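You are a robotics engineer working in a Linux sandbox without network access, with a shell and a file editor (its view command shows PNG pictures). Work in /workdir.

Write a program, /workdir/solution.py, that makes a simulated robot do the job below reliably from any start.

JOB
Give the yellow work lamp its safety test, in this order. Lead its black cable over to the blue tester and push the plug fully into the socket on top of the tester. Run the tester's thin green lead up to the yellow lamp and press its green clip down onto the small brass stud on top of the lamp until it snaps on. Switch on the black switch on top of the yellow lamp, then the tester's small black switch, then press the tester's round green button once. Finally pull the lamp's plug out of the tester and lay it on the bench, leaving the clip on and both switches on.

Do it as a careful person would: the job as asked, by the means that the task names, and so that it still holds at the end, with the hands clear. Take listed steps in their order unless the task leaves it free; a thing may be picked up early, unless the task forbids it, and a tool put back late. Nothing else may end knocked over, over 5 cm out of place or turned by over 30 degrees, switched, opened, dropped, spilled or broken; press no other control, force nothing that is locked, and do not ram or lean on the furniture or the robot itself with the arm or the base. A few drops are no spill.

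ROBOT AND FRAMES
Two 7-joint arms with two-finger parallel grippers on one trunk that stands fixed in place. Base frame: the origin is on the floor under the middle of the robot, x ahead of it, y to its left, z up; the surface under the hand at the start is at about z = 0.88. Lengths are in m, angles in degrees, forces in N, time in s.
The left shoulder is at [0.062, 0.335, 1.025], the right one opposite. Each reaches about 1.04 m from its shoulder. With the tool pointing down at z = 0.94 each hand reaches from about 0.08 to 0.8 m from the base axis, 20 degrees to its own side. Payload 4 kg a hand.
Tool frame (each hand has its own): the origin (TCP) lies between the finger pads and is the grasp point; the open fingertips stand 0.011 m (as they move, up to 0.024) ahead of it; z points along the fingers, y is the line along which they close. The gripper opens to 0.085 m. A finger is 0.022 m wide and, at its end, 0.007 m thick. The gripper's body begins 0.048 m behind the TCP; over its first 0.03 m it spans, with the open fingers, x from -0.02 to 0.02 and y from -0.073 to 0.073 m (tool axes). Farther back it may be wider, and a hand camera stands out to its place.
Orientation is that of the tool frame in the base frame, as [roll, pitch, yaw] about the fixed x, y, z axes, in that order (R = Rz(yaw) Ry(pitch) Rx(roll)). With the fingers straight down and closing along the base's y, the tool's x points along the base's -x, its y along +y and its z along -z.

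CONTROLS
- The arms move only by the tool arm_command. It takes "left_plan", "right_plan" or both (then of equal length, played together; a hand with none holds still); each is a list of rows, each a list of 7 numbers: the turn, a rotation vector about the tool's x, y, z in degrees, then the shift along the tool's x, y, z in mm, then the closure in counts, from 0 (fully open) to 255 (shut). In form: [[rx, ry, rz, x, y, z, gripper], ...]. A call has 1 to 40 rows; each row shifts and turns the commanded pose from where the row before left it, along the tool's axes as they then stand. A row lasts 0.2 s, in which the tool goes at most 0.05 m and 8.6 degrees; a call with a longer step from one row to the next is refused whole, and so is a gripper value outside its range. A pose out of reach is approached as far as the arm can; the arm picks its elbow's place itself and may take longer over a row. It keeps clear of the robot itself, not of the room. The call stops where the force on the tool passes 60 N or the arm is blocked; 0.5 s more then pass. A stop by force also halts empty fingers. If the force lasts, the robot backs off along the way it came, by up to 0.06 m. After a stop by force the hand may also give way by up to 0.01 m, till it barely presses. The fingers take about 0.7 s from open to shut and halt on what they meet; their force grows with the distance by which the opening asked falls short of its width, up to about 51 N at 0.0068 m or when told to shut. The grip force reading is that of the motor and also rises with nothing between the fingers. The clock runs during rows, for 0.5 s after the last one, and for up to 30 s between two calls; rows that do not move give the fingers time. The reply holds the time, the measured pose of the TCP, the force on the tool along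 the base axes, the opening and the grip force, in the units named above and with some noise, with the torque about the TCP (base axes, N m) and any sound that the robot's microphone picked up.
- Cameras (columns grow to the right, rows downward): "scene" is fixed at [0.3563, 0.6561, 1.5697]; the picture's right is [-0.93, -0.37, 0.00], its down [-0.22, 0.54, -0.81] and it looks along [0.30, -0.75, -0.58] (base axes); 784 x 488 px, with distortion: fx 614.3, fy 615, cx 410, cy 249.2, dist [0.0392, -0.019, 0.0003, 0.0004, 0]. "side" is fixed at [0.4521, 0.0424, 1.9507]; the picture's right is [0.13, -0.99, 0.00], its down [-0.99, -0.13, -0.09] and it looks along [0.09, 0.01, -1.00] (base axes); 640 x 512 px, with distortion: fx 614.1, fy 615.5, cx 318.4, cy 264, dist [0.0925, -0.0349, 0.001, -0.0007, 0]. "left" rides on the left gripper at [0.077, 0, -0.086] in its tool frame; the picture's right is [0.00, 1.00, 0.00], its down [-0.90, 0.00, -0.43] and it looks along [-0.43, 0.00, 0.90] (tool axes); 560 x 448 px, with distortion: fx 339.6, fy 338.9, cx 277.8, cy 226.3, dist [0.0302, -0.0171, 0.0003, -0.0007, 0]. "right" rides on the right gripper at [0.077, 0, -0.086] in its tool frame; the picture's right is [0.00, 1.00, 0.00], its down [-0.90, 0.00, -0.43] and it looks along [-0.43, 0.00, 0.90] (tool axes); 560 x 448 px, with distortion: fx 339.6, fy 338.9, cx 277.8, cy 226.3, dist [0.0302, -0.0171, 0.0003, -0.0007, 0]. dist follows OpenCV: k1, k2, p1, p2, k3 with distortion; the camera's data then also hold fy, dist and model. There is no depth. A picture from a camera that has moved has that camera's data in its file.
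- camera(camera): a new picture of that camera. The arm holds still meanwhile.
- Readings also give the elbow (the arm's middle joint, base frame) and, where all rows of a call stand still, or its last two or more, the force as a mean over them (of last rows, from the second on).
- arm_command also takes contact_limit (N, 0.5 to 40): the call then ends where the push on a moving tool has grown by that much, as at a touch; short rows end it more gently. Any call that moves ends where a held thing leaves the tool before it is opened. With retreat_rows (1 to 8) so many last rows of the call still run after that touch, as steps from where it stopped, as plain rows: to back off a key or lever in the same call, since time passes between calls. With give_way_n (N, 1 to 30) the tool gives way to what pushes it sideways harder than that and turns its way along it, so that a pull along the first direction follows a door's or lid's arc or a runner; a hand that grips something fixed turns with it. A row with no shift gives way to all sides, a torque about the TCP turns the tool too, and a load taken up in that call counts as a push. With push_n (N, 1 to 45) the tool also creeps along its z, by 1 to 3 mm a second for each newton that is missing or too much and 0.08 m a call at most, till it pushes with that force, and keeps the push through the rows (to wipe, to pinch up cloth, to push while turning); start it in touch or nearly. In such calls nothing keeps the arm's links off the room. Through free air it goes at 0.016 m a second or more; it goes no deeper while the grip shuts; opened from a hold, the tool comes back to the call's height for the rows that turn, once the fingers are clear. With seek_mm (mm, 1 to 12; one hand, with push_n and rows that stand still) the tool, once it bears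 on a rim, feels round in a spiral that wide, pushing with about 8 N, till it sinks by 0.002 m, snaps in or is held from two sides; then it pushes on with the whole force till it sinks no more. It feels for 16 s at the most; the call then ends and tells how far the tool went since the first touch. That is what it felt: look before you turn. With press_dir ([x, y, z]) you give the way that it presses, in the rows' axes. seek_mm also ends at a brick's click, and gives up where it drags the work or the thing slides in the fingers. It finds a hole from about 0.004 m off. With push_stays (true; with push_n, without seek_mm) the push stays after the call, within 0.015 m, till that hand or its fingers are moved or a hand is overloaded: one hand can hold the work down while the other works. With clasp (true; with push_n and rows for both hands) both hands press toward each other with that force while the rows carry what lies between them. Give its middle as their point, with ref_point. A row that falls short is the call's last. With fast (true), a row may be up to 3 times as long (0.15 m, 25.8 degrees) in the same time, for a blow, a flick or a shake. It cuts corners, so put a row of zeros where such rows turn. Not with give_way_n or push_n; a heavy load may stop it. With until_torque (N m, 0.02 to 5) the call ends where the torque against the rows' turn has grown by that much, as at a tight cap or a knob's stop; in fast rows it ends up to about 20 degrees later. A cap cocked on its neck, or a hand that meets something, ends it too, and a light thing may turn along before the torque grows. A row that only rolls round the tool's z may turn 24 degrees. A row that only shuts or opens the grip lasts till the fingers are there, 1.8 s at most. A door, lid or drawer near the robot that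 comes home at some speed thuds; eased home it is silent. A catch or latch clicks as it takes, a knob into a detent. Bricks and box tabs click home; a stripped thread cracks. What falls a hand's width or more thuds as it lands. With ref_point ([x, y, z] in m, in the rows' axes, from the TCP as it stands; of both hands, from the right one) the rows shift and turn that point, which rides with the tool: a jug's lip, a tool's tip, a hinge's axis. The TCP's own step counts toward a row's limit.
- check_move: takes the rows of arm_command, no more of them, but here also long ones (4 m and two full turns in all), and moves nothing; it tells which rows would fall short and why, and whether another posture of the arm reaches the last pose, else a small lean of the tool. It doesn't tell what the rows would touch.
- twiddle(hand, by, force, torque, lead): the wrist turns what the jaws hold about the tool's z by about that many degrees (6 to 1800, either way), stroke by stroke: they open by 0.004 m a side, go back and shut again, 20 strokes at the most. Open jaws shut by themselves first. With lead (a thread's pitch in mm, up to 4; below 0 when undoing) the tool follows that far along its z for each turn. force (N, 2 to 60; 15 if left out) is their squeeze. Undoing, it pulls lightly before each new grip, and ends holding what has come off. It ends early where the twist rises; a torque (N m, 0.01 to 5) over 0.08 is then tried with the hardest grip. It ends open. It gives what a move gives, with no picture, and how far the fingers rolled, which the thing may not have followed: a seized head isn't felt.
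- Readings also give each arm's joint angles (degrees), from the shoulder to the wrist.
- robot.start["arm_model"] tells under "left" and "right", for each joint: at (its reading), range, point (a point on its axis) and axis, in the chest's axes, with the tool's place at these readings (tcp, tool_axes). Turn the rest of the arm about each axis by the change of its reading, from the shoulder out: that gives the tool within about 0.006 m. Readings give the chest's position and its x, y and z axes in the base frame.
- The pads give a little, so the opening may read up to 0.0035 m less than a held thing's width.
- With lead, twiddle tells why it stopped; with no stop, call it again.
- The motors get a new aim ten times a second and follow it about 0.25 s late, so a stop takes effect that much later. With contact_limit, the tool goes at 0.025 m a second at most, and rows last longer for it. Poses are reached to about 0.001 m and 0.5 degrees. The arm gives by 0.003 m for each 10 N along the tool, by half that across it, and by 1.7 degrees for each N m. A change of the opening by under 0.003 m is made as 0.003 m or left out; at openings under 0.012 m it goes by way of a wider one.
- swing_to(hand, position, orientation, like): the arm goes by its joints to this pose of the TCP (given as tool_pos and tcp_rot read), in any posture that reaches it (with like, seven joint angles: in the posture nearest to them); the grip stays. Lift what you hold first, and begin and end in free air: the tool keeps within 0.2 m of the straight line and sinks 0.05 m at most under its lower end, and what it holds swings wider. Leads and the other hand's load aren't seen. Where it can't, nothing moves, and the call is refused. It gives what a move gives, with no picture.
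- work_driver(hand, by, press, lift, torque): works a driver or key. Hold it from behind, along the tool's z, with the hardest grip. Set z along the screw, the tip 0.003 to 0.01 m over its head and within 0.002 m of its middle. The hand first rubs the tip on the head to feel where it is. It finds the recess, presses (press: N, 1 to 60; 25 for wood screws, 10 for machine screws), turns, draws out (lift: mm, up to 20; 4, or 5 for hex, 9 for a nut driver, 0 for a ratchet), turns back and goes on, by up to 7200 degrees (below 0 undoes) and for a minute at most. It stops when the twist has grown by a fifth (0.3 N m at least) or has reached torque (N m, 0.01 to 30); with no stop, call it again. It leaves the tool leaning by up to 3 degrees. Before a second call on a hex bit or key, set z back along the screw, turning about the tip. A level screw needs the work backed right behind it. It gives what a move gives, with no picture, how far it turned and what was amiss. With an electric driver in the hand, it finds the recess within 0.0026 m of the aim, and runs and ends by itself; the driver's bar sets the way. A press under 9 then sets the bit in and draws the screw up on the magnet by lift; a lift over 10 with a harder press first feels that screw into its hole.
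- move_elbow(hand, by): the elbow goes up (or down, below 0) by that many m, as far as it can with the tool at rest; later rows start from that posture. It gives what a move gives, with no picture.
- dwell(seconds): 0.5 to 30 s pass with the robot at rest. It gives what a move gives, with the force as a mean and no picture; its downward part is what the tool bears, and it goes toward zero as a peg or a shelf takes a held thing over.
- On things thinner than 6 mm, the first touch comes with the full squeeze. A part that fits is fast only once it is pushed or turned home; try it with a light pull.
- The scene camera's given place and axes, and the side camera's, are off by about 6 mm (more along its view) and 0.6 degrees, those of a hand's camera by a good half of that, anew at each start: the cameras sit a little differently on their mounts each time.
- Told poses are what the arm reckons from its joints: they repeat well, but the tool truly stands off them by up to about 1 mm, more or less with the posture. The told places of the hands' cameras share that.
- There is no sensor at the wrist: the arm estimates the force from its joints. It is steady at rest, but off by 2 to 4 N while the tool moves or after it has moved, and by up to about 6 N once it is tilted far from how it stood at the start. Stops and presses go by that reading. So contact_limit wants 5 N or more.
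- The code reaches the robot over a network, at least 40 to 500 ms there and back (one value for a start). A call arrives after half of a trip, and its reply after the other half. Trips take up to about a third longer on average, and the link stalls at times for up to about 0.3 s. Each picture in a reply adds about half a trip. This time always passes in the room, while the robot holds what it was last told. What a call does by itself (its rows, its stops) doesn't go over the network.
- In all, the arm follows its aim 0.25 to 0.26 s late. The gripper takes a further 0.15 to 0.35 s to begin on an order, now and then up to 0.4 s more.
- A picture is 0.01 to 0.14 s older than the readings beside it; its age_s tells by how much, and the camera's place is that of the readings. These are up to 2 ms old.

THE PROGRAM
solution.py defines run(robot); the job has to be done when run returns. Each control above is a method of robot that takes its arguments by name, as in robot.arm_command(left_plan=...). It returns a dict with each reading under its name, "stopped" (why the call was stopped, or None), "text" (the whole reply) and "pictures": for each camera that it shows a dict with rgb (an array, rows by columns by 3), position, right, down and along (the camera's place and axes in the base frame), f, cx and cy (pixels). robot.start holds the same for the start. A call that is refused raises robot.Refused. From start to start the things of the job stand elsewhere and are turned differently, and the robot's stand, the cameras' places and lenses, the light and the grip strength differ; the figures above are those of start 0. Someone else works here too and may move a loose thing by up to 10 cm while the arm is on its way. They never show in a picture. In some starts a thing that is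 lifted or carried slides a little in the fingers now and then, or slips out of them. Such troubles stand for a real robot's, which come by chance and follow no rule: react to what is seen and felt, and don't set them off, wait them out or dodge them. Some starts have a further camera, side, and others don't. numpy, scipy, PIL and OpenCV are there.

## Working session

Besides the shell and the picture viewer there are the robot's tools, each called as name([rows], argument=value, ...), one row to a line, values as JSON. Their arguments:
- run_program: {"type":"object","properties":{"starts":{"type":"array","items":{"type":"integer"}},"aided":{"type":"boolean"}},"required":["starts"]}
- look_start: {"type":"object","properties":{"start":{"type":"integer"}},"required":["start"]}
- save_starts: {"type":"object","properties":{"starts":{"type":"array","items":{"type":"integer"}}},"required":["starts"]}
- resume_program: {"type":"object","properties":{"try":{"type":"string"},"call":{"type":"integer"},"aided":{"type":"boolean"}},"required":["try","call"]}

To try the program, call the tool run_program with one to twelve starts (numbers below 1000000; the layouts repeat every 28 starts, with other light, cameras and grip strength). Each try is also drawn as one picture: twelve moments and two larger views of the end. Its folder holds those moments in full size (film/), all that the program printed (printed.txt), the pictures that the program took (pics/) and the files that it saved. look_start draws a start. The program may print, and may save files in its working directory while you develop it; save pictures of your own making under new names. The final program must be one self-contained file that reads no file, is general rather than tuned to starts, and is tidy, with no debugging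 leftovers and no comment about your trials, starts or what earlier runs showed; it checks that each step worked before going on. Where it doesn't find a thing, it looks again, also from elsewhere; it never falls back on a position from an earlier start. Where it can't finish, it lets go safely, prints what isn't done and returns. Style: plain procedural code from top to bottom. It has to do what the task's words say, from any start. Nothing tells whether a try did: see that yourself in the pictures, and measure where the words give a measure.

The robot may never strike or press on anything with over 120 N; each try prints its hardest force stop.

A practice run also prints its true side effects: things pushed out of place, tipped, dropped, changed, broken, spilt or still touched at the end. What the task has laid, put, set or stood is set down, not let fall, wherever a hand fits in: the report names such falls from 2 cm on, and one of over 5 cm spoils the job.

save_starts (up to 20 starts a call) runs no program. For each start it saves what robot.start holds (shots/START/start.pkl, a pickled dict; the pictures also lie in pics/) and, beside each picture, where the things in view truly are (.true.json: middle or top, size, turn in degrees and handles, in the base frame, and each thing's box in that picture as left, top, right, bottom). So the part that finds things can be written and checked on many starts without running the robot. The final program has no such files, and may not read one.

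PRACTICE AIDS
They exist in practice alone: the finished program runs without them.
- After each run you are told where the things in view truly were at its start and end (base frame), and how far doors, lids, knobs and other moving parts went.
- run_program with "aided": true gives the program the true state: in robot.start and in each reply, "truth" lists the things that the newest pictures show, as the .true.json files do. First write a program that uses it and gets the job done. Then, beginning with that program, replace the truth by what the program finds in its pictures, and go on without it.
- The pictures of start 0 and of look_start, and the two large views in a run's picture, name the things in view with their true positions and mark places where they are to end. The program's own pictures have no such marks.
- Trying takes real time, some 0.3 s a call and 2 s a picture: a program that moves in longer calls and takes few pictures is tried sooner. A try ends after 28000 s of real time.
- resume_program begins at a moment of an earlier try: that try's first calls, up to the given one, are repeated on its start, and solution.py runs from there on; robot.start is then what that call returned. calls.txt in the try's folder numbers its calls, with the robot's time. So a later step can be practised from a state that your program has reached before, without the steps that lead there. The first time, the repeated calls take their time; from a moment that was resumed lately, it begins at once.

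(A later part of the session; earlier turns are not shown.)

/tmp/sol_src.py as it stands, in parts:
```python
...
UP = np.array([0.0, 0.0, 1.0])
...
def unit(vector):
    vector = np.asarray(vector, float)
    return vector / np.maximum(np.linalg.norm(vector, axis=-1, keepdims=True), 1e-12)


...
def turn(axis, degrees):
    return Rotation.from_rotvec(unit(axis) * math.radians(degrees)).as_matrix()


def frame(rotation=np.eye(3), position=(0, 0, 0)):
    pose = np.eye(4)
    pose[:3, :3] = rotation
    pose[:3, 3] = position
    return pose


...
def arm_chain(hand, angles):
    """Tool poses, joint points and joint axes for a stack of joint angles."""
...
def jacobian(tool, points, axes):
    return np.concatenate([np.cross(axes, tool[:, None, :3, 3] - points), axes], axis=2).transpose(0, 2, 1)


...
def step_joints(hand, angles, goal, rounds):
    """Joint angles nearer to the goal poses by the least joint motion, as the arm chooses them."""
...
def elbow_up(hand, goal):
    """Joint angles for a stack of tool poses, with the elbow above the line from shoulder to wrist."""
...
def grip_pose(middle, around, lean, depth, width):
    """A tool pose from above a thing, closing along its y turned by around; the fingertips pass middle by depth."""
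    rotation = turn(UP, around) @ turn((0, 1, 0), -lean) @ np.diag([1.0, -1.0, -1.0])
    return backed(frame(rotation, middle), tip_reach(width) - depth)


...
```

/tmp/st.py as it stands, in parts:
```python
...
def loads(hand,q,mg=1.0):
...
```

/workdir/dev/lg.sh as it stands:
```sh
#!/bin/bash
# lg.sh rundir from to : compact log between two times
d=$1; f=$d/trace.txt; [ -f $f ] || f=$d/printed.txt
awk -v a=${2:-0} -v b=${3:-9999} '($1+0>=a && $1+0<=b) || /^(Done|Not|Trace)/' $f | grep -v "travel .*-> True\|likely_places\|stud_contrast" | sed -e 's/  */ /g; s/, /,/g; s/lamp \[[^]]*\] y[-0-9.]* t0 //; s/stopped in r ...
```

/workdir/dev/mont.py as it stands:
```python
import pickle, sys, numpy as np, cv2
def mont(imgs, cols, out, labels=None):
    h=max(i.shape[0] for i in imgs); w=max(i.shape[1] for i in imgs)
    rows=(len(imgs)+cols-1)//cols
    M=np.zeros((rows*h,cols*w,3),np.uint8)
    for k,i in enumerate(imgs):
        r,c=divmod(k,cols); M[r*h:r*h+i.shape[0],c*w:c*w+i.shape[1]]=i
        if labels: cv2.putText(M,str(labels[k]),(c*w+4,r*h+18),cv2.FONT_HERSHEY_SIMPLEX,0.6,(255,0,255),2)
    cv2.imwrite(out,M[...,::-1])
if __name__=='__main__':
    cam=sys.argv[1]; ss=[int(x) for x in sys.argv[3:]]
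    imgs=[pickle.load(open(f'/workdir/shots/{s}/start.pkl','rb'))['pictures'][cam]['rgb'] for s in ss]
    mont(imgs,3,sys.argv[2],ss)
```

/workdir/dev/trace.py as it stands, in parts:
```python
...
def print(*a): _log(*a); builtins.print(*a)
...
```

resume_program(try="runs/013_start1", call=124, aided=true)

```text
start 1: the program ran to its end; ended at 243 s after 8 calls; force stops 0; side effects: task lamp plug is still touched; picture: runs/015_start1/film.png
truly, at the start (base frame, m): yellow task lamp plug middle [0.926, 0.038, 0.902], turned -175.0 degrees; test outlet on top of the appliance tester middle [0.65, -0.195, 0.958], turned 90.0 degrees; yellow task lamp middle [0.545, 0.397, 0.967], turned 105.0 degrees; yellow task lamp switch middle [0.55, 0.398, 1.06], turned to -0.0 degrees (shut 0.0, open 60.0); appliance tester power switch middle [0.615, -0.035, 0.95], turned to -0.0 degrees (shut 0.0, open 60.0); appliance tester test button middle [0.62, -0.09, 0.944], slid to -0.0 (shut 0.0, open 0.004); voltage pen switch middle [0.467, -0.333, 0.908], turned to -0.0 degrees (shut 0.0, open 60.0); voltage pen middle [0.457, -0.385, 0.891], turned 170.0 degrees; earth test lead middle [0.509, -0.034, 0.883]; electrician bench second drawer middle [0.576, -0.312, 0.762], slid to 0.0 (shut 0.0, open 0.34); white flex offcut middle [0.432, 0.025, 0.883]
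truly, at the end (base frame, m): yellow task lamp plug middle [0.65, -0.194, 1.002], turned 91.0 degrees; test outlet on top of the appliance tester middle [0.65, -0.195, 0.958], turned 90.0 degrees; yellow task lamp middle [0.546, 0.396, 0.967], turned 106.0 degrees; yellow task lamp switch middle [0.542, 0.394, 1.06], turned to 60.0 degrees (shut 0.0, open 60.0); appliance tester power switch middle [0.625, -0.035, 0.95], turned to 60.0 degrees (shut 0.0, open 60.0); appliance tester test button middle [0.62, -0.09, 0.944], slid to -0.0 (shut 0.0, open 0.004); green earth clip middle [0.536, 0.434, 1.071], turned -50.0 degrees; appliance tester lead middle [0.857, -0.199, 0.917]; voltage pen switch middle [0.467, -0.333, 0.908], turned to -0.0 degrees (shut 0.0, open 60.0); voltage pen middle [0.457, -0.385, 0.891], turned 170.0 degrees; appliance tester plug middle [0.941, -0.17, 1.04], turned -90.0 degrees; electrician bench second drawer middle [0.576, -0.312, 0.762], slid to 0.0 (shut 0.0, open 0.34); yellow task lamp lead middle [0.586, 0.1, 0.937]; white flex offcut middle [0.432, 0.025, 0.883]; red task lamp switch middle [0.695, 0.43, 1.06], turned to -0.0 degrees (shut 0.0, open 60.0); heat gun lead middle [0.812, -0.528, 1.041]
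truly, parts that move: yellow task lamp switch turns from 0 (shut) to 60 (open) degrees: -0 at the start, -0 to 60 on the way, 60 at the end; appliance tester power switch turns from 0 (shut) to 60 (open) degrees: -0 at the start, -0 to 60 on the way, 60 at the end; appliance tester test button slides from 0 (shut) to 4 (open) mm: -0 at the start, -0 to 2.7 on the way, -0 at the end; voltage pen switch turns from 0 (shut) to 60 (open) degrees: -0 at the start, -0 to -0 on the way, -0 at the end; electrician bench second drawer slides from 0 (shut) to 340 (open) mm: 0 at the start, 0 to 0 on the way, 0 at the end; red task lamp switch turns from 0 (shut) to 60 (open) degrees: -0 at the start, -0 to -0 on the way, -0 at the end; electrician bench first drawer slides from 0 (shut) to 340 (open) mm: 0 at the start, 0 to 0 on the way, 0 at the end
start 231.1 [0.6413, -0.1952, 1.0008] [179.6, -30.0, -0.1] [10.8, 24.0, -9.9, 93.1, 23.4, 36.8, -34.7] F [1.5, -0.2, 3.8] T [-0.31, 0.15, -0.27] w 0.036 None []
pull 1 232.5 [0.6413, -0.1952, 1.0008] [179.6, -30.0, -0.1] [10.7, 24.0, -10.0, 93.1, 23.4, 36.8, -34.6] F [2.3, 0.7, -4.1] T [-0.01, 0.16, -0.17] w 0.036 None []
pull 2 234.0 [0.6415, -0.1952, 1.001] [179.6, -29.7, -0.1] [10.6, 24.1, -10.1, 92.7, 23.1, 37.2, -34.3] F [-1.7, 0.4, -10.7] T [-0.06, 0.1, -0.21] w 0.036 None []
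pull 3 235.4 [0.6417, -0.1952, 1.0011] [179.6, -29.5, -0.1] [10.5, 24.2, -10.2, 92.4, 22.9, 37.6, -34.0] F [-0.3, 1.6, -15.4] T [-0.19, 0.14, -0.17] w 0.036 None []
pull 4 236.8 [0.6418, -0.1953, 1.0012] [179.7, -29.3, -0.2] [10.4, 24.3, -10.3, 92.2, 22.7, 37.9, -33.8] F [0.4, 2.7, -19.3] T [-0.08, 0.2, -0.17] w 0.036 None []
pull 5 238.2 [0.642, -0.1954, 1.0011] [179.7, -29.1, -0.2] [10.3, 24.3, -10.5, 92.0, 22.5, 38.2, -33.6] F [2.0, 2.8, -23.2] T [0.05, 0.21, -0.18] w 0.036 None []
pull 6 239.7 [0.642, -0.1954, 1.0011] [179.7, -29.1, -0.2] [10.2, 24.3, -10.5, 91.9, 22.4, 38.3, -33.5] F [5.1, 3.4, -27.1] T [-0.07, 0.16, -0.19] w 0.036 None []
pull 7 241.1 [0.6418, -0.1954, 1.0053] [179.6, -29.1, -0.2] [10.2, 24.1, -10.6, 91.5, 22.3, 38.9, -33.3] F [1.9, 1.1, -23.5] T [-0.04, -0.05, 0.03] w 0.036 None []
pull 8 242.5 [0.641, -0.1942, 1.0239] [179.8, -29.9, 0.3] [9.6, 22.7, -11.3, 90.5, 21.5, 40.4, -31.9] F [0.0, 2.6, -0.3] T [-0.12, 0.11, 0.02] w 0.036 None ['heard: pop']
time_s: 242.5
left_tool_pos: [0.4193, 0.36, 1.2699]
left_tcp_rot: [179.9, -35.2, 0.1]
left_wrist_force: [-0.8, -0.6, -0.1]
left_mean force: [-0.75, -0.46, -0.1]
left_ft_torque: [-0.08, -0.2, 0.03]
left_width: 0.0223
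left_grip_force: 0.0
left_joint angles: [-7.1, -16.1, 1.7, 88.8, -4.9, 72.6, 8.9]
left_elbow: [-0.0561, 0.3211, 1.4291]
right_tool_pos: [0.641, -0.1942, 1.0239]
right_tcp_rot: [179.8, -29.9, 0.3]
right_wrist_force: [0.0, 2.6, -0.3]
right_mean force: [0.14, 2.46, 0.29]
right_ft_torque: [-0.12, 0.11, 0.02]
right_width: 0.036
right_grip_force: 43.3
right_joint angles: [9.6, 22.7, -11.3, 90.5, 21.5, 40.4, -31.9]
right_elbow: [0.2201, -0.3079, 1.4131]
right joints allow a turn about the tool's z of: [210.0, -240.0]
chest position: [0.0, 0.0001, 1.0248]
chest axes: [[1.0, 0.0, 0.0], [0.0, 1.0, 0.0], [0.0, 0.0, 1.0]]
heard: pop
stops so far: 1
```

```bash
cd /workdir; cut -c1-200 runs/015_start1/printed.txt | head -50
```

```text
start 231.1 [0.6413, -0.1952, 1.0008] [179.6, -30.0, -0.1] [10.8, 24.0, -9.9, 93.1, 23.4, 36.8, -34.7] F [1.5, -0.2, 3.8] T [-0.31, 0.15, -0.27] w 0.036 None []
pull 1 232.5 [0.6413, -0.1952, 1.0008] [179.6, -30.0, -0.1] [10.7, 24.0, -10.0, 93.1, 23.4, 36.8, -34.6] F [2.3, 0.7, -4.1] T [-0.01, 0.16, -0.17] w 0.036 None []
pull 2 234.0 [0.6415, -0.1952, 1.001] [179.6, -29.7, -0.1] [10.6, 24.1, -10.1, 92.7, 23.1, 37.2, -34.3] F [-1.7, 0.4, -10.7] T [-0.06, 0.1, -0.21] w 0.036 None []
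pull 3 235.4 [0.6417, -0.1952, 1.0011] [179.6, -29.5, -0.1] [10.5, 24.2, -10.2, 92.4, 22.9, 37.6, -34.0] F [-0.3, 1.6, -15.4] T [-0.19, 0.14, -0.17] w 0.036 None []
pull 4 236.8 [0.6418, -0.1953, 1.0012] [179.7, -29.3, -0.2] [10.4, 24.3, -10.3, 92.2, 22.7, 37.9, -33.8] F [0.4, 2.7, -19.3] T [-0.08, 0.2, -0.17] w 0.036 None []
pull 5 238.2 [0.642, -0.1954, 1.0011] [179.7, -29.1, -0.2] [10.3, 24.3, -10.5, 92.0, 22.5, 38.2, -33.6] F [2.0, 2.8, -23.2] T [0.05, 0.21, -0.18] w 0.036 None []
pull 6 239.7 [0.642, -0.1954, 1.0011] [179.7, -29.1, -0.2] [10.2, 24.3, -10.5, 91.9, 22.4, 38.3, -33.5] F [5.1, 3.4, -27.1] T [-0.07, 0.16, -0.19] w 0.036 None []
pull 7 241.1 [0.6418, -0.1954, 1.0053] [179.6, -29.1, -0.2] [10.2, 24.1, -10.6, 91.5, 22.3, 38.9, -33.3] F [1.9, 1.1, -23.5] T [-0.04, -0.05, 0.03] w 0.036 None []
pull 8 242.5 [0.641, -0.1942, 1.0239] [179.8, -29.9, 0.3] [9.6, 22.7, -11.3, 90.5, 21.5, 40.4, -31.9] F [0.0, 2.6, -0.3] T [-0.12, 0.11, 0.02] w 0.036 None ['heard: pop']
time_s: 242.5
left_tool_pos: [0.4193, 0.36, 1.2699]
left_tcp_rot: [179.9, -35.2, 0.1]
left_wrist_force: [-0.8, -0.6, -0.1]
left_mean force: [-0.75, -0.46, -0.1]
left_ft_torque: [-0.08, -0.2, 0.03]
left_width: 0.0223
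left_grip_force: 0.0
left_joint angles: [-7.1, -16.1, 1.7, 88.8, -4.9, 72.6, 8.9]
left_elbow: [-0.0561, 0.3211, 1.4291]
right_tool_pos: [0.641, -0.1942, 1.0239]
right_tcp_rot: [179.8, -29.9, 0.3]
right_wrist_force: [0.0, 2.6, -0.3]
right_mean force: [0.14, 2.46, 0.29]
right_ft_torque: [-0.12, 0.11, 0.02]
right_width: 0.036
right_grip_force: 43.3
right_joint angles: [9.6, 22.7, -11.3, 90.5, 21.5, 40.4, -31.9]
right_elbow: [0.2201, -0.3079, 1.4131]
right joints allow a turn about the tool's z of: [210.0, -240.0]
chest position: [0.0, 0.0001, 1.0248]
chest axes: [[1.0, 0.0, 0.0], [0.0, 1.0, 0.0], [0.0, 0.0, 1.0]]
heard: pop
stops so far: 1
```

```bash
cd /workdir; cat > /tmp/st2.py <<'EOF'
exec(open('/tmp/st.py').read().split("if __name__")[0])
LIM=np.array([35,35,35,35,8,8,8.])
def maxpull(hand,q):
    g,J=loads(hand,q); f=(LIM-np.sign(J)*g)/np.maximum(np.abs(J),1e-6); return f.min(axis=1), f.argmin(axis=1)+1
def swivel(hand,q,goal,deg):
    out=[]
    q=q.copy()
    for k in range(abs(deg)):
        for _ in range(2):
            tool,p,a=arm_chain(hand,q[None]); Jm=jacobian(tool,p,a)[0]
            n=np.linalg.svd(Jm)[2][-1]
            ax=unit(p[0,5]-p[0,1]); r=p[0,3]-p[0,1]; r-=ax*(r@ax)
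            v=sum(n[j]*np.cross(a[0,j],p[0,3]-p[0,j]) for j in range(3))
            rate=v@np.cross(ax,r)/(r@r)
            q=q+n*np.sign(deg)*0.5/rate
            q=step_joints(hand,q[None],goal[None],2)[0]
    return q
for X in (0.65,0.6,0.55):
  for lean in (10,20,30,40):
    goal=frame(turn(UP,90),(X,-0.195,0.989))@grip_pose((0,0,0),270,lean,(0.0112 - 0.011 * abs(math.sin(math.radians(lean)))) / math.cos(math.radians(lean)),0.036)
    q0=elbow_up('right',goal[None])[0]; e0=arm_chain('right',q0[None])[1][0,3]
    s=f'X {X} lean {lean} '
    for d in (-45,-30,-15,0,15,30,45):
        q=swivel('right',q0,goal,d); f,j=maxpull('right',q); e=arm_chain('right',q[None])[1][0,3]
        s+=f'| {d}: {f[0]:.0f}N j{j[0]} dz{(e-e0)[2]*1000:.0f} '
        if X==0.65 and lean==30: print(d,np.round(q),np.round(e,3))
    print(s)
EOF
python3 /tmp/st2.py
```

```text
X 0.65 lean 10 | -45: 28N j2 dz-48 | -30: 26N j2 dz-21 | -15: 24N j2 dz-5 | 0: 23N j2 dz0 | 15: 23N j2 dz-7 | 30: 25N j2 dz-26 | 45: 26N j2 dz-54 
X 0.65 lean 20 | -45: 37N j2 dz-56 | -30: 33N j2 dz-25 | -15: 28N j2 dz-6 | 0: 26N j2 dz0 | 15: 27N j2 dz-8 | 30: 30N j2 dz-30 | 45: 32N j2 dz-63 
-45 [ 61.  39.  74.  95. -51.  49.  26.] [ 0.198 -0.098  1.348]
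-30 [ 54.  31.  57.  95. -34.  40.  13.] [ 0.196 -0.156  1.383]
-15 [ 39.  25.  32.  94. -11.  35.  -6.] [ 0.204 -0.221  1.405]
0 [ 17.  23.  -0.  93.  15.  36. -28.] [ 0.221 -0.286  1.411]
15 [ -4.  27. -31.  92.  38.  41. -45.] [ 0.246 -0.348  1.402]
30 [-17.  34. -54.  92.  55.  50. -57.] [ 0.277 -0.403  1.378]
45 [-23.  42. -71.  92.  69.  61. -65.] [ 0.313 -0.447  1.341]
X 0.65 lean 30 | -45: 47N j6 dz-63 | -30: 43N j2 dz-28 | -15: 34N j2 dz-6 | 0: 29N j2 dz0 | 15: 31N j2 dz-9 | 30: 35N j2 dz-33 | 45: 37N j2 dz-70 
X 0.65 lean 40 | -45: 42N j6 dz-69 | -30: 34N j6 dz-31 | -15: 31N j6 dz-7 | 0: 31N j2 dz0 | 15: 34N j2 dz-10 | 30: 39N j2 dz-36 | 45: 39N j5 dz-77 
X 0.6 lean 10 | -45: 39N j2 dz-54 | -30: 35N j2 dz-24 | -15: 31N j2 dz-5 | 0: 29N j2 dz0 | 15: 30N j2 dz-8 | 30: 33N j2 dz-29 | 45: 35N j2 dz-61 
X 0.6 lean 20 | -45: 53N j2 dz-61 | -30: 47N j2 dz-27 | -15: 37N j2 dz-6 | 0: 32N j2 dz0 | 15: 35N j2 dz-9 | 30: 40N j2 dz-32 | 45: 43N j2 dz-67 
X 0.6 lean 30 | -45: 49N j6 dz-66 | -30: 43N j6 dz-29 | -15: 42N j6 dz-7 | 0: 35N j2 dz0 | 15: 40N j2 dz-9 | 30: 47N j2 dz-34 | 45: 50N j2 dz-73 
X 0.6 lean 40 | -45: 44N j6 dz-71 | -30: 35N j6 dz-31 | -15: 32N j6 dz-7 | 0: 38N j2 dz0 | 15: 44N j2 dz-10 | 30: 47N j5 dz-37 | 45: 37N j5 dz-78 
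X 0.55 lean 10 | -45: 56N j2 dz-59 | -30: 50N j2 dz-26 | -15: 41N j2 dz-6 | 0: 36N j2 dz0 | 15: 39N j2 dz-8 | 30: 45N j2 dz-31 | 45: 48N j2 dz-65 
X 0.55 lean 20 | -45: 72N j6 dz-63 | -30: 67N j6 dz-28 | -15: 52N j2 dz-6 | 0: 40N j2 dz0 | 15: 45N j2 dz-9 | 30: 54N j2 dz-33 | 45: 58N j2 dz-69 
X 0.55 lean 30 | -45: 49N j6 dz-67 | -30: 43N j6 dz-30 | -15: 43N j6 dz-7 | 0: 43N j2 dz0 | 15: 53N j2 dz-9 | 30: 62N j5 dz-34 | 45: 50N j5 dz-73 
X 0.55 lean 40 | -45: 45N j6 dz-71 | -30: 34N j6 dz-32 | -15: 34N j6 dz-7 | 0: 46N j2 dz0 | 15: 59N j2 dz-10 | 30: 45N j5 dz-36 | 45: 36N j5 dz-77 
```

```bash
cd /workdir; W=210 dev/lg.sh runs/013_start19 31 150 | grep -v "cable_near\|stud_ev" | head -90
```

```text
 32.7 #15 arm_c LR 5 [449.8,250.5,1271.5] [179.9,-52.2,-10.1] q [-44,-27,-25,103,-39,57,35] F [0.1,3.2,2.6] w 0.0852 
 32.7 #16 pic left
 32.7 #17 pic right
 35.1 #18 arm_c LR 4 [420.3,360.9,1270.2] [179.9,-35.1,0] q [-53,-18,-24,88,-24,77,27] F [0.1,1,2.5] w 0.0852 
 35.1 find_lamp (v4,v5,v7..10)
 35.1 fit (v7,v8,v10..8) [[740,100,880] [0,0,20]] (25,16,12..7) -> ([[746.8,103.1,880.1] [0,0,17.9]],0.770)
 35.1 find_lamp -> True
 35.1 survey -> None cpu 2.3
 35.1 find_tester
 35.1 fit (v7,v8,v10..8) [[550,-193.5,880] [0,0,0]] -> ([[548.7,-198.4,879.9] [-0.1,-0,0]],0.583)
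 35.1 find_tester -> True
Done: find the tester and the lamp
 35.1 find_loose plug
 42.7 #19 arm_c L 15 [751.9,238.6,1005.1] [179.7,-20.1,0.3] q [-3,45,-28,55,26,65,-22] F [0.4,-1.1,2.3] w 0.0852 
 44.1 #20 move_ L 0 [751.6,238.8,1004.4] [179.7,-20.1,0.3] q [0,43,-19,55,19,64,-18] F [-1.2,0.2,1.5] w 0.0852 
 44.1 #21 pic left plug [0.792,0.241,0.902] y73.0 t8 clip [0.47,0.12,0.897] y-90.0 t0
 47.1 #22 arm_c L 6 [714.7,216.9,971.5] [179.5,-50.1,15.2] q [47,36,38,101,42,10,-78] F [0.4,1.9,4.2] w 0.0852 
 49.1 #23 move_ L 0 [714.6,217.6,970.9] [179.6,-50.1,15.2] q [37,33,22,100,69,17,-100] F [-0.9,1.5,4.6] w 0.0852 
 49.1 #24 pic left plug [0.792,0.241,0.902] y73.0 t8 clip [0.47,0.12,0.897] y-90.0 t0
 49.1 pose_in (v21,v24) plug [0.8,0.245,0.911] -> ([[793.3,240.6,911.5] [8.4,1.9,73.7]],0.726)
 49.1 find_loose -> True cpu 2.4
 49.1 take_hold plug G
 49.1 plan_carry plug G -> ((left,[[0,10.8,12.9] [-180,-40,-90]]),(left,[[0,7.8,13.5] [-180,-30,-90]]),(left,[[0,7.8,13.5] [180,30,90]])..7)
 53.2 #25 arm_c L 7 [758.2,252.1,974.3] [177.5,-31.4,-14.9] q [-20,45,-44,74,34,42,-11] F [1.4,2.6,0.7] w 0.0624 
 55.4 #26 move_ L 0 [757.9,251.9,973.9] [177.6,-31.5,-14.9] q [-7,39,-17,75,3,37,10] F [1.6,0.6,2.4] w 0.0624 
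 55.4 #27 pic left plug [0.792,0.241,0.902] y73.0 t8 clip [0.47,0.12,0.897] y-90.0 t0
 55.4 fit (v27) [[793.3,240.6,911.5] [8.4,1.9,73.7]] (14,8,5..5) -> ([[793.3,240.5,912.1] [8.3,1.9,73.5]],0.627)
 59.3 #28 arm_c L 13 {'contact_limit': 12} [785.7,242.5,927.2] [178,-31.7,-15.6] q [-5,45,-15,72,4,33,10] F [1.9,0.8,1.5] w 0.0624 
 61.4 #29 arm_c L 1 [785.9,242.2,928] [177.7,-32.1,-15.5] q [-5,45,-16,72,4,33,10] F [1.2,1.8,4.5] w 0.0365 
 61.4 take_hold -> left
 61.4 insert_plug left
 63.4 #30 arm_c L 6 [770.7,248.4,977.2] [177.7,-32.1,-15.4] q [-6,40,-16,72,3,38,10] F [0.2,0.4,-1.5] w 0.0365 
 63.4 best_goal left plug G -> [[548.9,-193.9,988.9] [-0,0.1,90]]
 63.4 lead_round_lamp left [[548.9,-193.9,988.9] [-0,0.1,90]]
 63.4 lead_round_lamp -> True
 69.6 #31 arm_c L 25 [539,-193.7,1044.3] [-180,-40.1,-0.1] q [65,42,8,58,33,62,-71] F [2.5,4.3,0.7] w 0.0365 
 69.6 #32 pic left plug [0.549,-0.193,1.02] y91.0 t2 clip [0.47,0.12,0.897] y-90.0 t0
 69.6 fit (v32) [[549.8,-193.7,1031.4] [-0.1,0,89.9]] -> ([[548.8,-193.8,1030.5] [-1,-2.3,90.6]],0.355)
 71.4 #33 arm_c L 3 [539.7,-192.7,1028.6] [177,-39,1] q [64,41,7,62,32,58,-73] F [-0.5,2.7,1.2] w 0.0365 
 72.6 #34 arm_c L 2 [539.9,-193.5,1027.3] [176.8,-39.2,1.5] q [64,42,7,62,33,58,-73] F [-0.2,4.4,3.8] w 0.0365 
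 72.6 push_plug_home left
 75.7 #35 arm_c L 15 {'contact_limit': 8} [540.2,-193.6,1015] [176.5,-39.3,1.6] q [64,42,8,64,33,55,-74] F [2.3,0.9,1.2] w 0.0365 ['STOP 11 (left hand)
 77.8 #36 arm_c L 7 {'push_n': 25} [539.6,-193.3,1008.1] [175.7,-40.2,2.1] q [65,42,9,66,34,53,-77] F [-0.7,4.7,21.4] w 0.0365 
 80.1 #37 arm_c L 7 {'push_n': 45} [539.1,-193.4,1007.1] [175.4,-41,2.3] q [66,42,9,67,35,52,-78] F [-6.8,9.7,43.5] w 0.0365 
 82.8 #38 arm_c L 7 [539.1,-193.8,1003.6] [176.3,-41.1,1.8] q [66,42,10,67,35,52,-78] F [-0.6,1.8,3.7] w 0.0365 ['heard: snap','STOP 7 (left hand): the arm was blocked; the comma']
 84.5 #39 arm_c L 5 {'push_n': 2} [539.2,-193.8,1003.6] [176.3,-40.9,1.8] q [66,42,10,67,35,52,-78] F [-1.3,2.2,-0.3] w 0.0365 
 86.3 #40 arm_c L 1 [539.5,-193.9,1004] [176.3,-40.8,1.8] q [66,42,10,66,35,52,-78] F [0.3,2.3,6] w 0.054 
 88.3 #41 arm_c L 6 [510.1,-191.5,1053.8] [175.7,-41,2.1] q [69,38,9,66,34,58,-76] F [0.4,0.3,2.5] w 0.054 
 88.3 push_plug_home -> True
 88.3 insert_plug -> True cpu 0.5
 88.3 #42 pic left plug [0.55,-0.195,0.979] y90.0 t1 clip [0.47,0.12,0.897] y-90.0 t0
 88.3 #43 pic right plug [0.55,-0.195,0.979] y90.0 t1 clip [0.47,0.12,0.897] y-90.0 t0
 88.3 fit (v42,v43) [[548.9,-193.9,988.9] [-0,0.1,90]] (16,10,6..5) -> ([[547.9,-189.2,1006.4] [-1.1,0.5,91]],0.137)
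 88.3 find_loose plug
 94.0 #44 arm_c L 18 [419.5,361.6,1267.9] [179.5,-35.2,0.1] q [30,-19,23,90,11,73,-6] F [-0.5,0.4,3.7] w 0.054 
 95.3 #45 move_ L 0 [420,361.2,1267.9] [179.6,-35.2,0.1] q [23,-18,19,90,8,72,-3] F [0.5,1.1,4.4] w 0.054 
 97.7 #46 swing L 0 [419.5,360.1,1269.7] [-179.9,-35,-0.1] q [-7,-16,2,89,-5,73,9] F [1.2,2.3,3.7] w 0.054 
 100.9 #47 arm_c R 10 [506.6,-194.3,1081.6] [179.7,-20.3,0] q [-18,13,-50,94,23,62,-38] F [-0.4,0.8,-0.4] w 0.0852 
 100.9 #48 pic right plug [0.55,-0.195,0.979] y90.0 t1 lamp [0.719,0.059,0.967] y-136.0 t0
 105.3 #49 arm_c R 14 [526.1,-105.1,1032.2] [-179.3,-60.1,-75.6] q [47,52,-8,58,53,111,-129] F [-1.2,0.2,-1.9] w 0.0852 
 105.3 #50 pic right plug [0.55,-0.195,0.979] y90.0 t1 clip [0.47,0.12,0.897] y-90.0 t0
 105.3 pose_in (v48,v50) plug [0.555,-0.19,0.989] -> ([[547.4,-194,991.2] [-63.9,0.6,-179.6]],0.456)
 105.3 pose_in (v48,v50) plug [0.605,-0.265,0.96] -> ([[613.8,-277.7,924.9] [46.2,-12.6,-90]],0.248)
 112.2 #51 arm_c L 14 [752.2,240.3,1005] [179.9,-19.8,0] q [7,42,-4,55,7,63,-12] F [1,0.9,1.7] w 0.0847 
 112.2 #52 pic left plug [0.55,-0.195,0.979] y90.0 t1 clip [0.47,0.12,0.897] y-90.0 t0
 115.9 #53 arm_c L 7 [725.3,259,983.8] [179.9,-39.8,-15] q [-10,31,-18,92,4,19,9] F [-0.1,-0.2,1.6] w 0.0847 
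 115.9 #54 pic left plug [0.55,-0.195,0.979] y90.0 t1 clip [0.47,0.12,0.897] y-90.0 t0
 115.9 pose_in (v52,v54) plug [0.76,0.16,0.96] -> ([[753.1,156.3,970.2] [-70.2,4.3,-142.7]],0.199)
 115.9 pose_in (v52,v54) plug [0.685,0.285,0.898] -> ([[694.8,291.4,899.9] [138.7,1.5,-26.8]],0.320)
 121.5 #55 arm_c R 15 [420.5,-360.4,1269.9] [180,-35.6,0.1] q [40,-21,26,90,17,74,-12] F [-0.8,-0.1,0.3] w 0.0852 
 121.5 ELBOW OFF 0.047 predicted [22,-18,18,89,8,73,-3]
 123.2 #56 move_ R 0 [420.2,-360.7,1270.4] [179.6,-35.1,0.3] q [21,-18,17,89,7,73,-2] F [-0.2,0.3,-0.2] w 0.0852 
 125.5 #57 swing R 0 [419.8,-360.5,1270.4] [-179.9,-34.9,0] q [-6,-16,2,88,-4,73,8] F [-1.6,-0.8,-0.8] w 0.0852 
 129.0 #58 arm_c L 11 [688,18.1,1033] [-179.9,-39.9,29.8] q [52,47,24,53,21,67,-73] F [-1,2.6,4.2] w 0.0847 
 129.0 #59 pic left plug [0.55,-0.195,0.979] y90.0 t1 clip [0.47,0.12,0.897] y-90.0 t0
 132.8 #60 arm_c L 7 [684.8,-11.7,1004.4] [179.8,-59.7,45.4] q [60,65,35,36,28,82,-93] F [-5.5,0.6,3] w 0.0852 
 134.5 #61 move_ L 0 [684.3,-10.6,1004.7] [179.9,-59.8,45.4] q [55,64,18,36,44,86,-97] F [-4.2,1.3,5] w 0.0852 
 134.5 #62 pic left plug [0.55,-0.195,0.979] y90.0 t1 clip [0.47,0.12,0.897] y-90.0 t0
 134.5 pose_in (v59,v62) plug [0.665,0,0.989] -> ([[662,-7,997.9] [147.7,-79.4,166.8]],0.300)
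 134.5 pose_in (v59,v62) plug [0.745,0.01,0.898] -> ([[727.4,1.4,926.6] [-51.1,-0.1,43]],0.190)
 140.4 #63 arm_c L 13 [514.8,329.2,1081.5] [179.8,-19.9,45.1] q [25,11,18,92,14,66,-58] F [-1.1,1.6,1.7] w 0.0847 
 140.4 #64 pic left plug [0.55,-0.195,0.979] y90.0 t1 clip [0.47,0.12,0.897] y-90.0 t0
 144.7 #65 arm_c L 10 [545.3,267.1,1032.7] [179.8,-59.8,90.2] q [48,47,28,70,33,95,-119] F [-2.4,1.3,2.4] w 0.0847 
 146.1 #66 move_ L 0 [545.8,267.5,1033.3] [179.7,-59.8,90.3] q [42,46,16,69,39,98,-124] F [-1.6,1.8,0.1] w 0.0847 
 146.1 #67 pic left plug [0.55,-0.195,0.979] y90.0 t1 clip [0.47,0.12,0.897] y-90.0 t0
 146.1 pose_in (v64,v67) plug [0.545,0.38,0.989] -> ([[552,380.7,975.3] [17.4,9.3,178.3]],0.303)
 146.1 pose_in (v64,v67) plug [0.535,0.515,0.96] -> ([[535,528.8,946.6] [33.2,9.2,172.5]],0.257)
 146.1 survey 0.000
Not done: plug the lamp into the tester
Not done: snap the clip onto the stud
```

View /workdir/runs/013_start19/film.png

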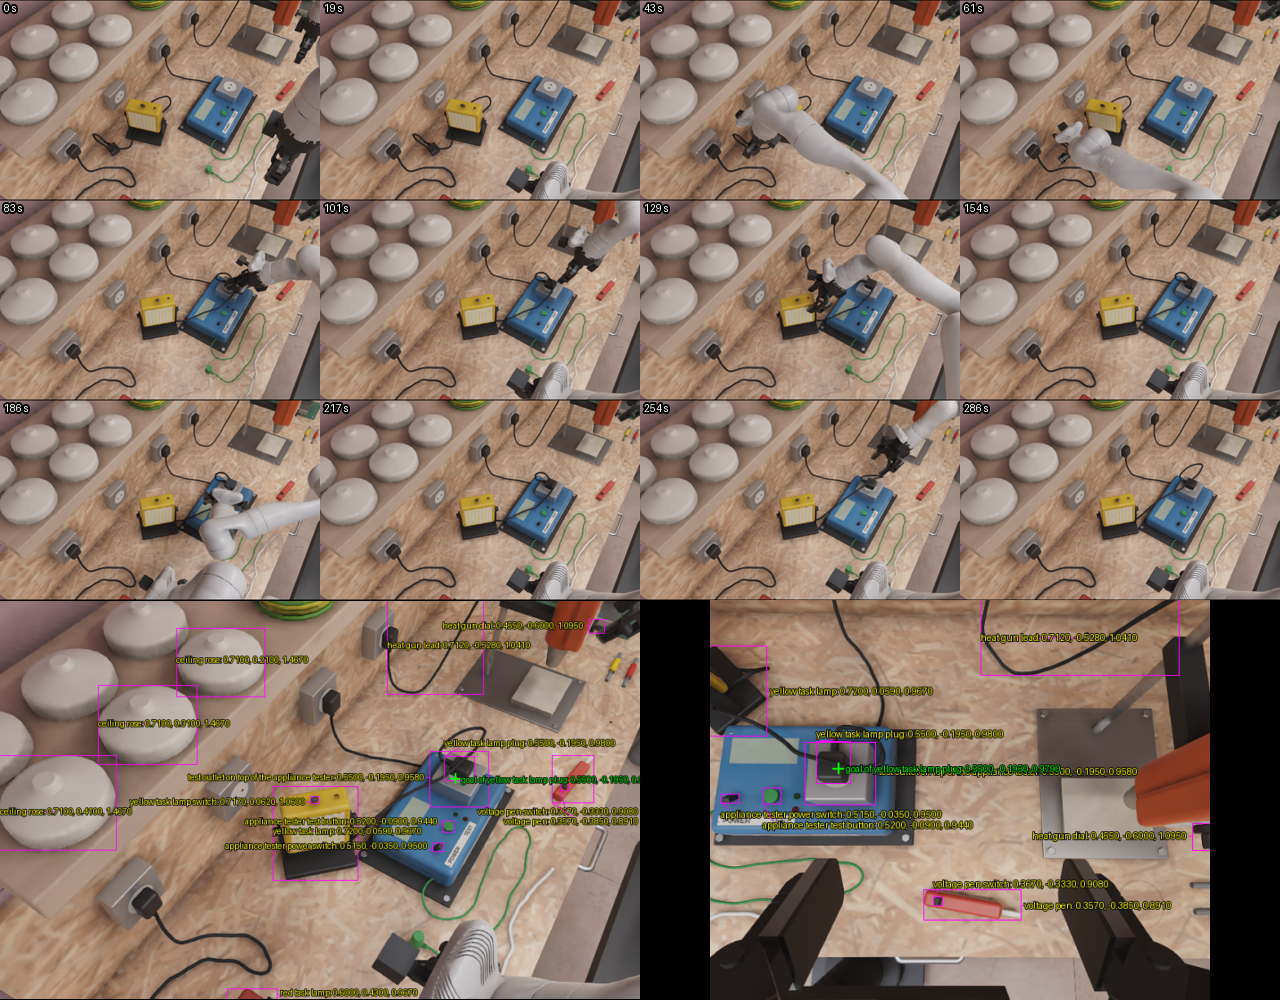

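```bash
cd /workdir; cat dev/rv.py; python3 dev/rv.py runs/013_start19 /tmp/m.png 4 21 32 42 48 50; ls runs/013_start19/film
```

```text
"""python3 dev/rv.py RUN out.png id id ...   (ids = #numbers of the trace)"""
import sys,glob,cv2,os,pickle
sys.path.insert(0,'/workdir/dev')
from mont import mont
def rundir(r):
    return r if os.path.isdir(str(r)) else glob.glob(f'/workdir/runs/{int(r):03d}_*')[0]
def load_run(r):
    d=rundir(r); D=pickle.load(open(f'{d}/views.pkl','rb'))
    fs=[f for f in sorted(glob.glob(f'{d}/pics/*.png')) if not os.path.basename(f).startswith('000')]
    fs=fs[len(fs)-len(D['views']):]
    V={}
    for v,f in zip(D['views'],fs):
        assert v['camera'] in f,(v['id'],f)
        v['file']=f; V[v['id']]=v
    return V,D['known']
def rgb(v):
    if 'rgb' not in v: v['rgb']=cv2.imread(v['file'])[...,::-1].copy()
    return v
if __name__=='__main__':
    V,_=load_run(sys.argv[1]); ids=[int(a) for a in sys.argv[3:]] or list(V)
    cols=2 if len(ids)<=4 else 3 if len(ids)<=9 else 4
    mont([rgb(V[i])['rgb'] for i in ids],cols,sys.argv[2],[f"{i} {V[i]['camera']}" for i in ids])
00_0s.png
01_19s.png
02_43s.png
03_61s.png
04_83s.png
05_101s.png
06_129s.png
07_154s.png
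08_186s.png
09_217s.png
10_254s.png
11_286s.png
```

View /tmp/m.png

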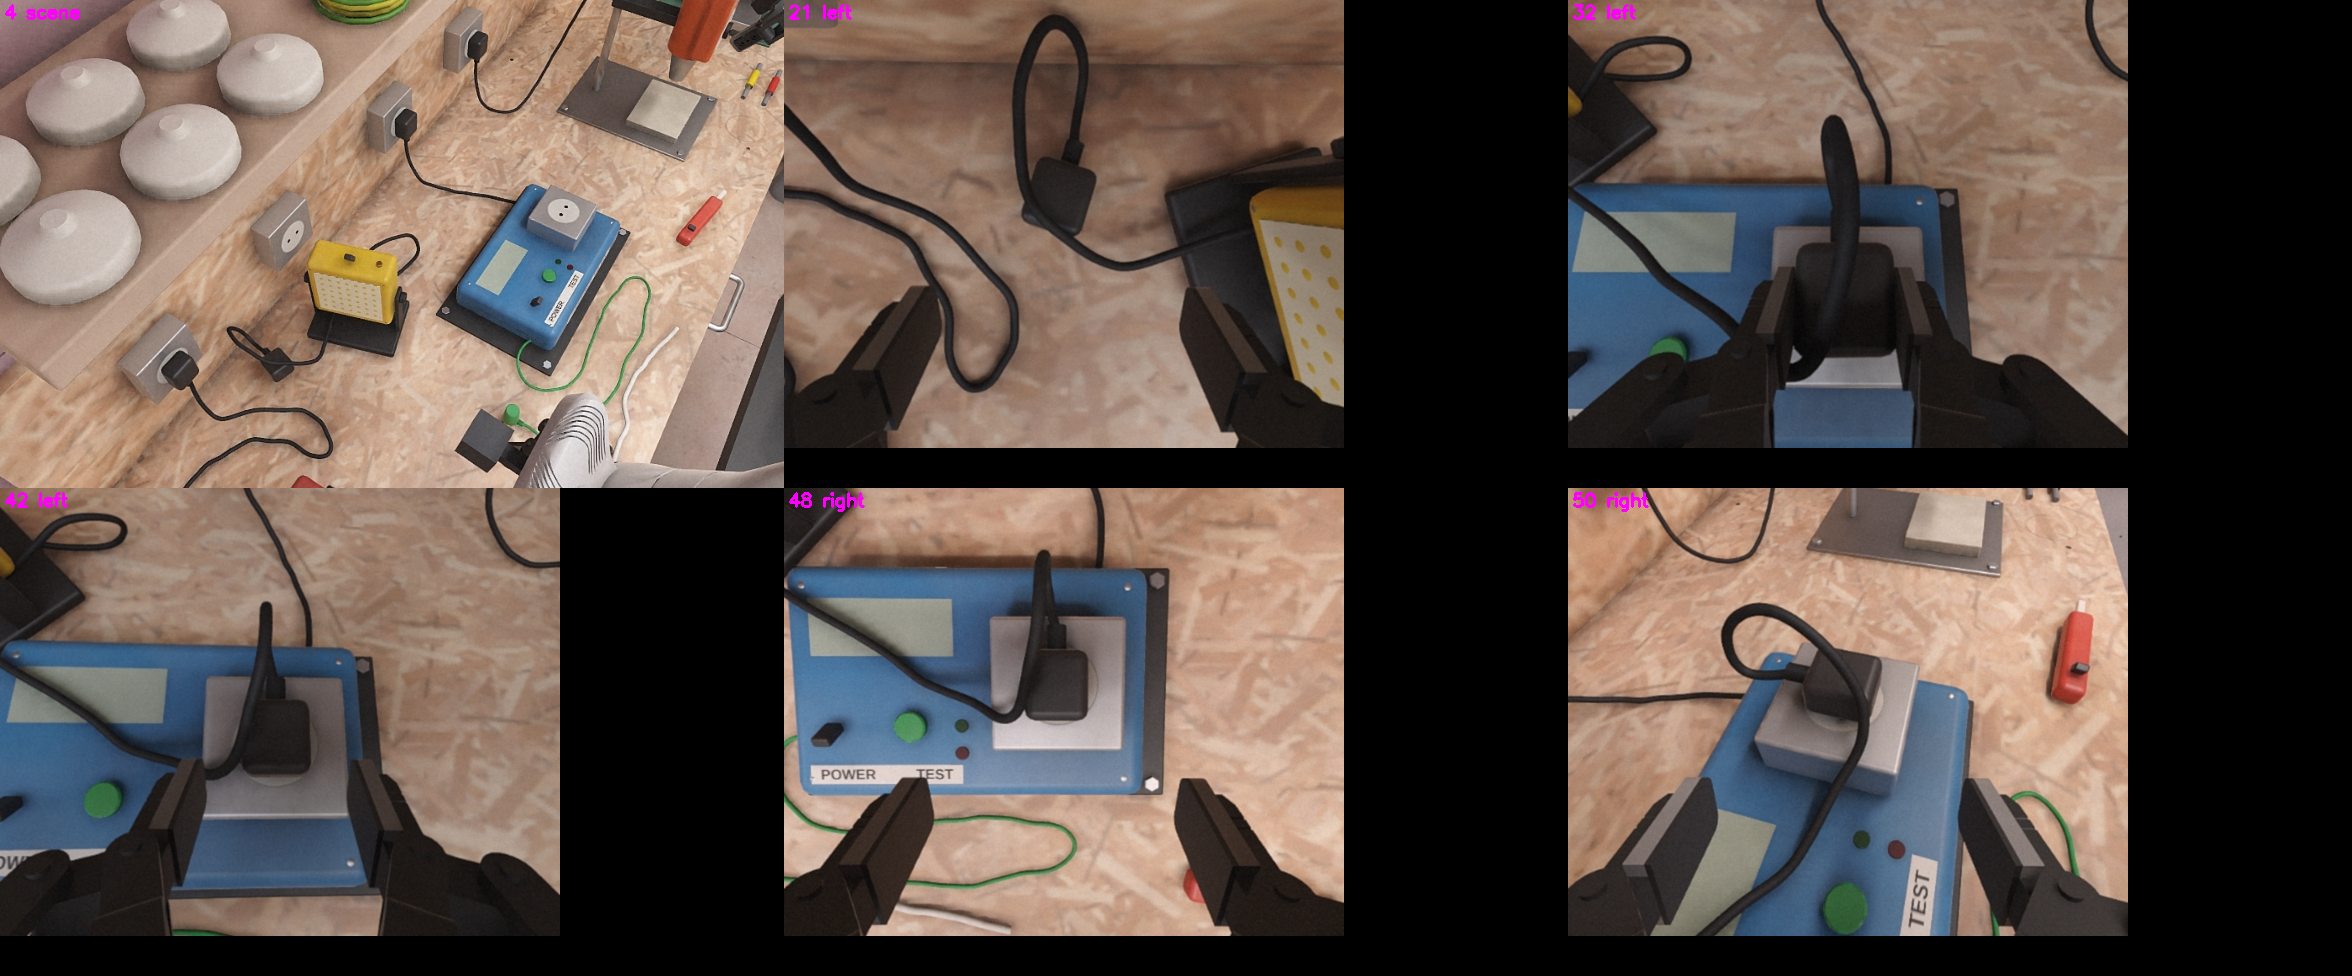

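```bash
cd /workdir; W=210 dev/lg.sh runs/013_start20 35 90 | grep -v "stud_ev" | head -44; python3 dev/rv.py runs/013_start20 /tmp/m.png $(grep -o "#[0-9]* pic" runs/013_start20/trace.txt | tr -d '#pic ' | sed -n '1p;11,15p')
```

```text
Done: find the tester and the lamp
 37.1 #19 arm_c L 14 [697.2,146,991] [-180,-19.9,-14.7] q [1,40,-30,67,25,58,-17] F [-0.5,-0.9,0.3] w 0.0853 
 38.5 #20 move_ L 0 [697.2,145.7,991] [-180,-19.9,-14.8] q [7,38,-18,67,15,57,-11] F [-0.6,-1.3,0.6] w 0.0853 
 38.5 #21 pic left plug [0.742,0.139,0.898] y-145.0 t70 clip [0.47,0.07,0.897] y-90.0 t0
 42.6 #22 arm_c L 11 [659.2,87.7,940.2] [179.6,-60,30.5] q [75,56,53,90,30,32,-99] F [-0.2,-0.9,-1] w 0.0853 
 42.6 ELBOW OFF 0.085 predicted [64,49,31,90,56,43,-118]
 45.0 #23 move_ L 0 [659,87.8,940.6] [179.6,-60,30.5] q [55,46,16,89,68,51,-124] F [-1.4,-0.3,-0.3] w 0.0853 
 45.0 #24 pic left plug [0.742,0.139,0.898] y-145.0 t70 clip [0.47,0.07,0.897] y-90.0 t0
 45.0 pose_in (v21,v24) plug [0.74,0.135,0.898] -> ([[735.5,132.9,901.7] [1.8,73.1,-143]],0.806)
 45.0 cable_near (v21,v24) [0.735,0.133,0.902] -> arr(568,3)
 45.0 find_loose -> True cpu 2.5
 45.0 take_hold plug G
 45.0 plan_carry plug G -> ()
 45.0 take_hold -> None
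 45.0 find_loose plug
 48.8 #25 arm_c L 10 [693.3,143.6,993.4] [179.9,-19.9,-14.9] q [-4,43,-43,67,36,62,-23] F [0.3,-0.4,1] w 0.0853 
 48.8 ELBOW OFF 0.036 predicted [2,40,-30,67,25,58,-17]
 50.5 #26 move_ L 0 [693.3,143.4,993.4] [179.9,-19.9,-14.9] q [8,38,-16,68,13,56,-10] F [0.1,-0.3,0.3] w 0.0853 
 50.5 #27 pic left plug [0.742,0.139,0.898] y-145.0 t70 clip [0.47,0.07,0.897] y-90.0 t0
 54.2 #28 arm_c L 12 [655,85.4,943.9] [-179.8,-59.7,29.9] q [70,51,42,90,45,38,-110] F [-2.4,-0.8,0.6] w 0.0853 
 54.2 ELBOW OFF 0.05 predicted [62,48,28,90,59,45,-119]
 55.9 #29 move_ L 0 [654.7,85.7,944.6] [-179.7,-59.8,29.8] q [56,46,17,89,66,51,-123] F [-1.9,0.1,-0.1] w 0.0853 
 55.9 #30 pic left plug [0.742,0.139,0.898] y-146.0 t70 clip [0.47,0.07,0.897] y-90.0 t0
 55.9 pose_in (v27,v30) plug [0.74,0.14,0.898] -> ([[735.4,133.2,901.8] [-2.4,73.6,-147.3]],0.767)
 55.9 cable_near (v27,v30) [0.735,0.133,0.902] -> arr(499,3)
 55.9 find_loose -> True cpu 1.3
 55.9 take_hold plug G
 55.9 plan_carry plug G -> ()
 55.9 take_hold -> None
 55.9 find_loose plug
 60.7 #31 arm_c L 10 [692.9,142.8,994] [179.9,-20.2,-15.1] q [-1,41,-36,67,30,59,-20] F [1.1,-0.6,0.5] w 0.0853 
 62.1 #32 move_ L 0 [692.8,142.9,993.8] [179.9,-20.1,-15.1] q [6,38,-20,68,16,56,-12] F [1.1,-1.1,-0.7] w 0.0853 
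 62.1 #33 pic left plug [0.742,0.139,0.898] y-146.0 t70 clip [0.47,0.07,0.897] y-90.0 t0
 65.5 #34 arm_c L 10 [653.8,85.7,944.7] [180,-60,30] q [75,55,53,90,31,33,-100] F [-2.1,0.3,0.4] w 0.0853 
 65.5 ELBOW OFF 0.096 predicted [62,47,27,90,59,45,-119]
 67.8 #35 move_ L 0 [654,85.7,945] [180,-60,30] q [55,46,15,90,68,52,-124] F [-2.8,0.6,-0.2] w 0.0853 
 67.8 #36 pic left plug [0.742,0.139,0.898] y-146.0 t70 clip [0.47,0.07,0.897] y-90.0 t0
 67.8 pose_in (v33,v36) plug [0.74,0.14,0.898] -> ([[735.5,133.6,901.5] [1.5,73.1,-144.6]],0.757)
 67.8 cable_near (v33,v36) [0.735,0.134,0.902] -> arr(611,3)
 67.8 find_loose -> True cpu 1.3
 67.8 take_hold plug G
 67.8 plan_carry plug G -> ()
 67.8 take_hold -> None
 67.8 find_loose plug
```

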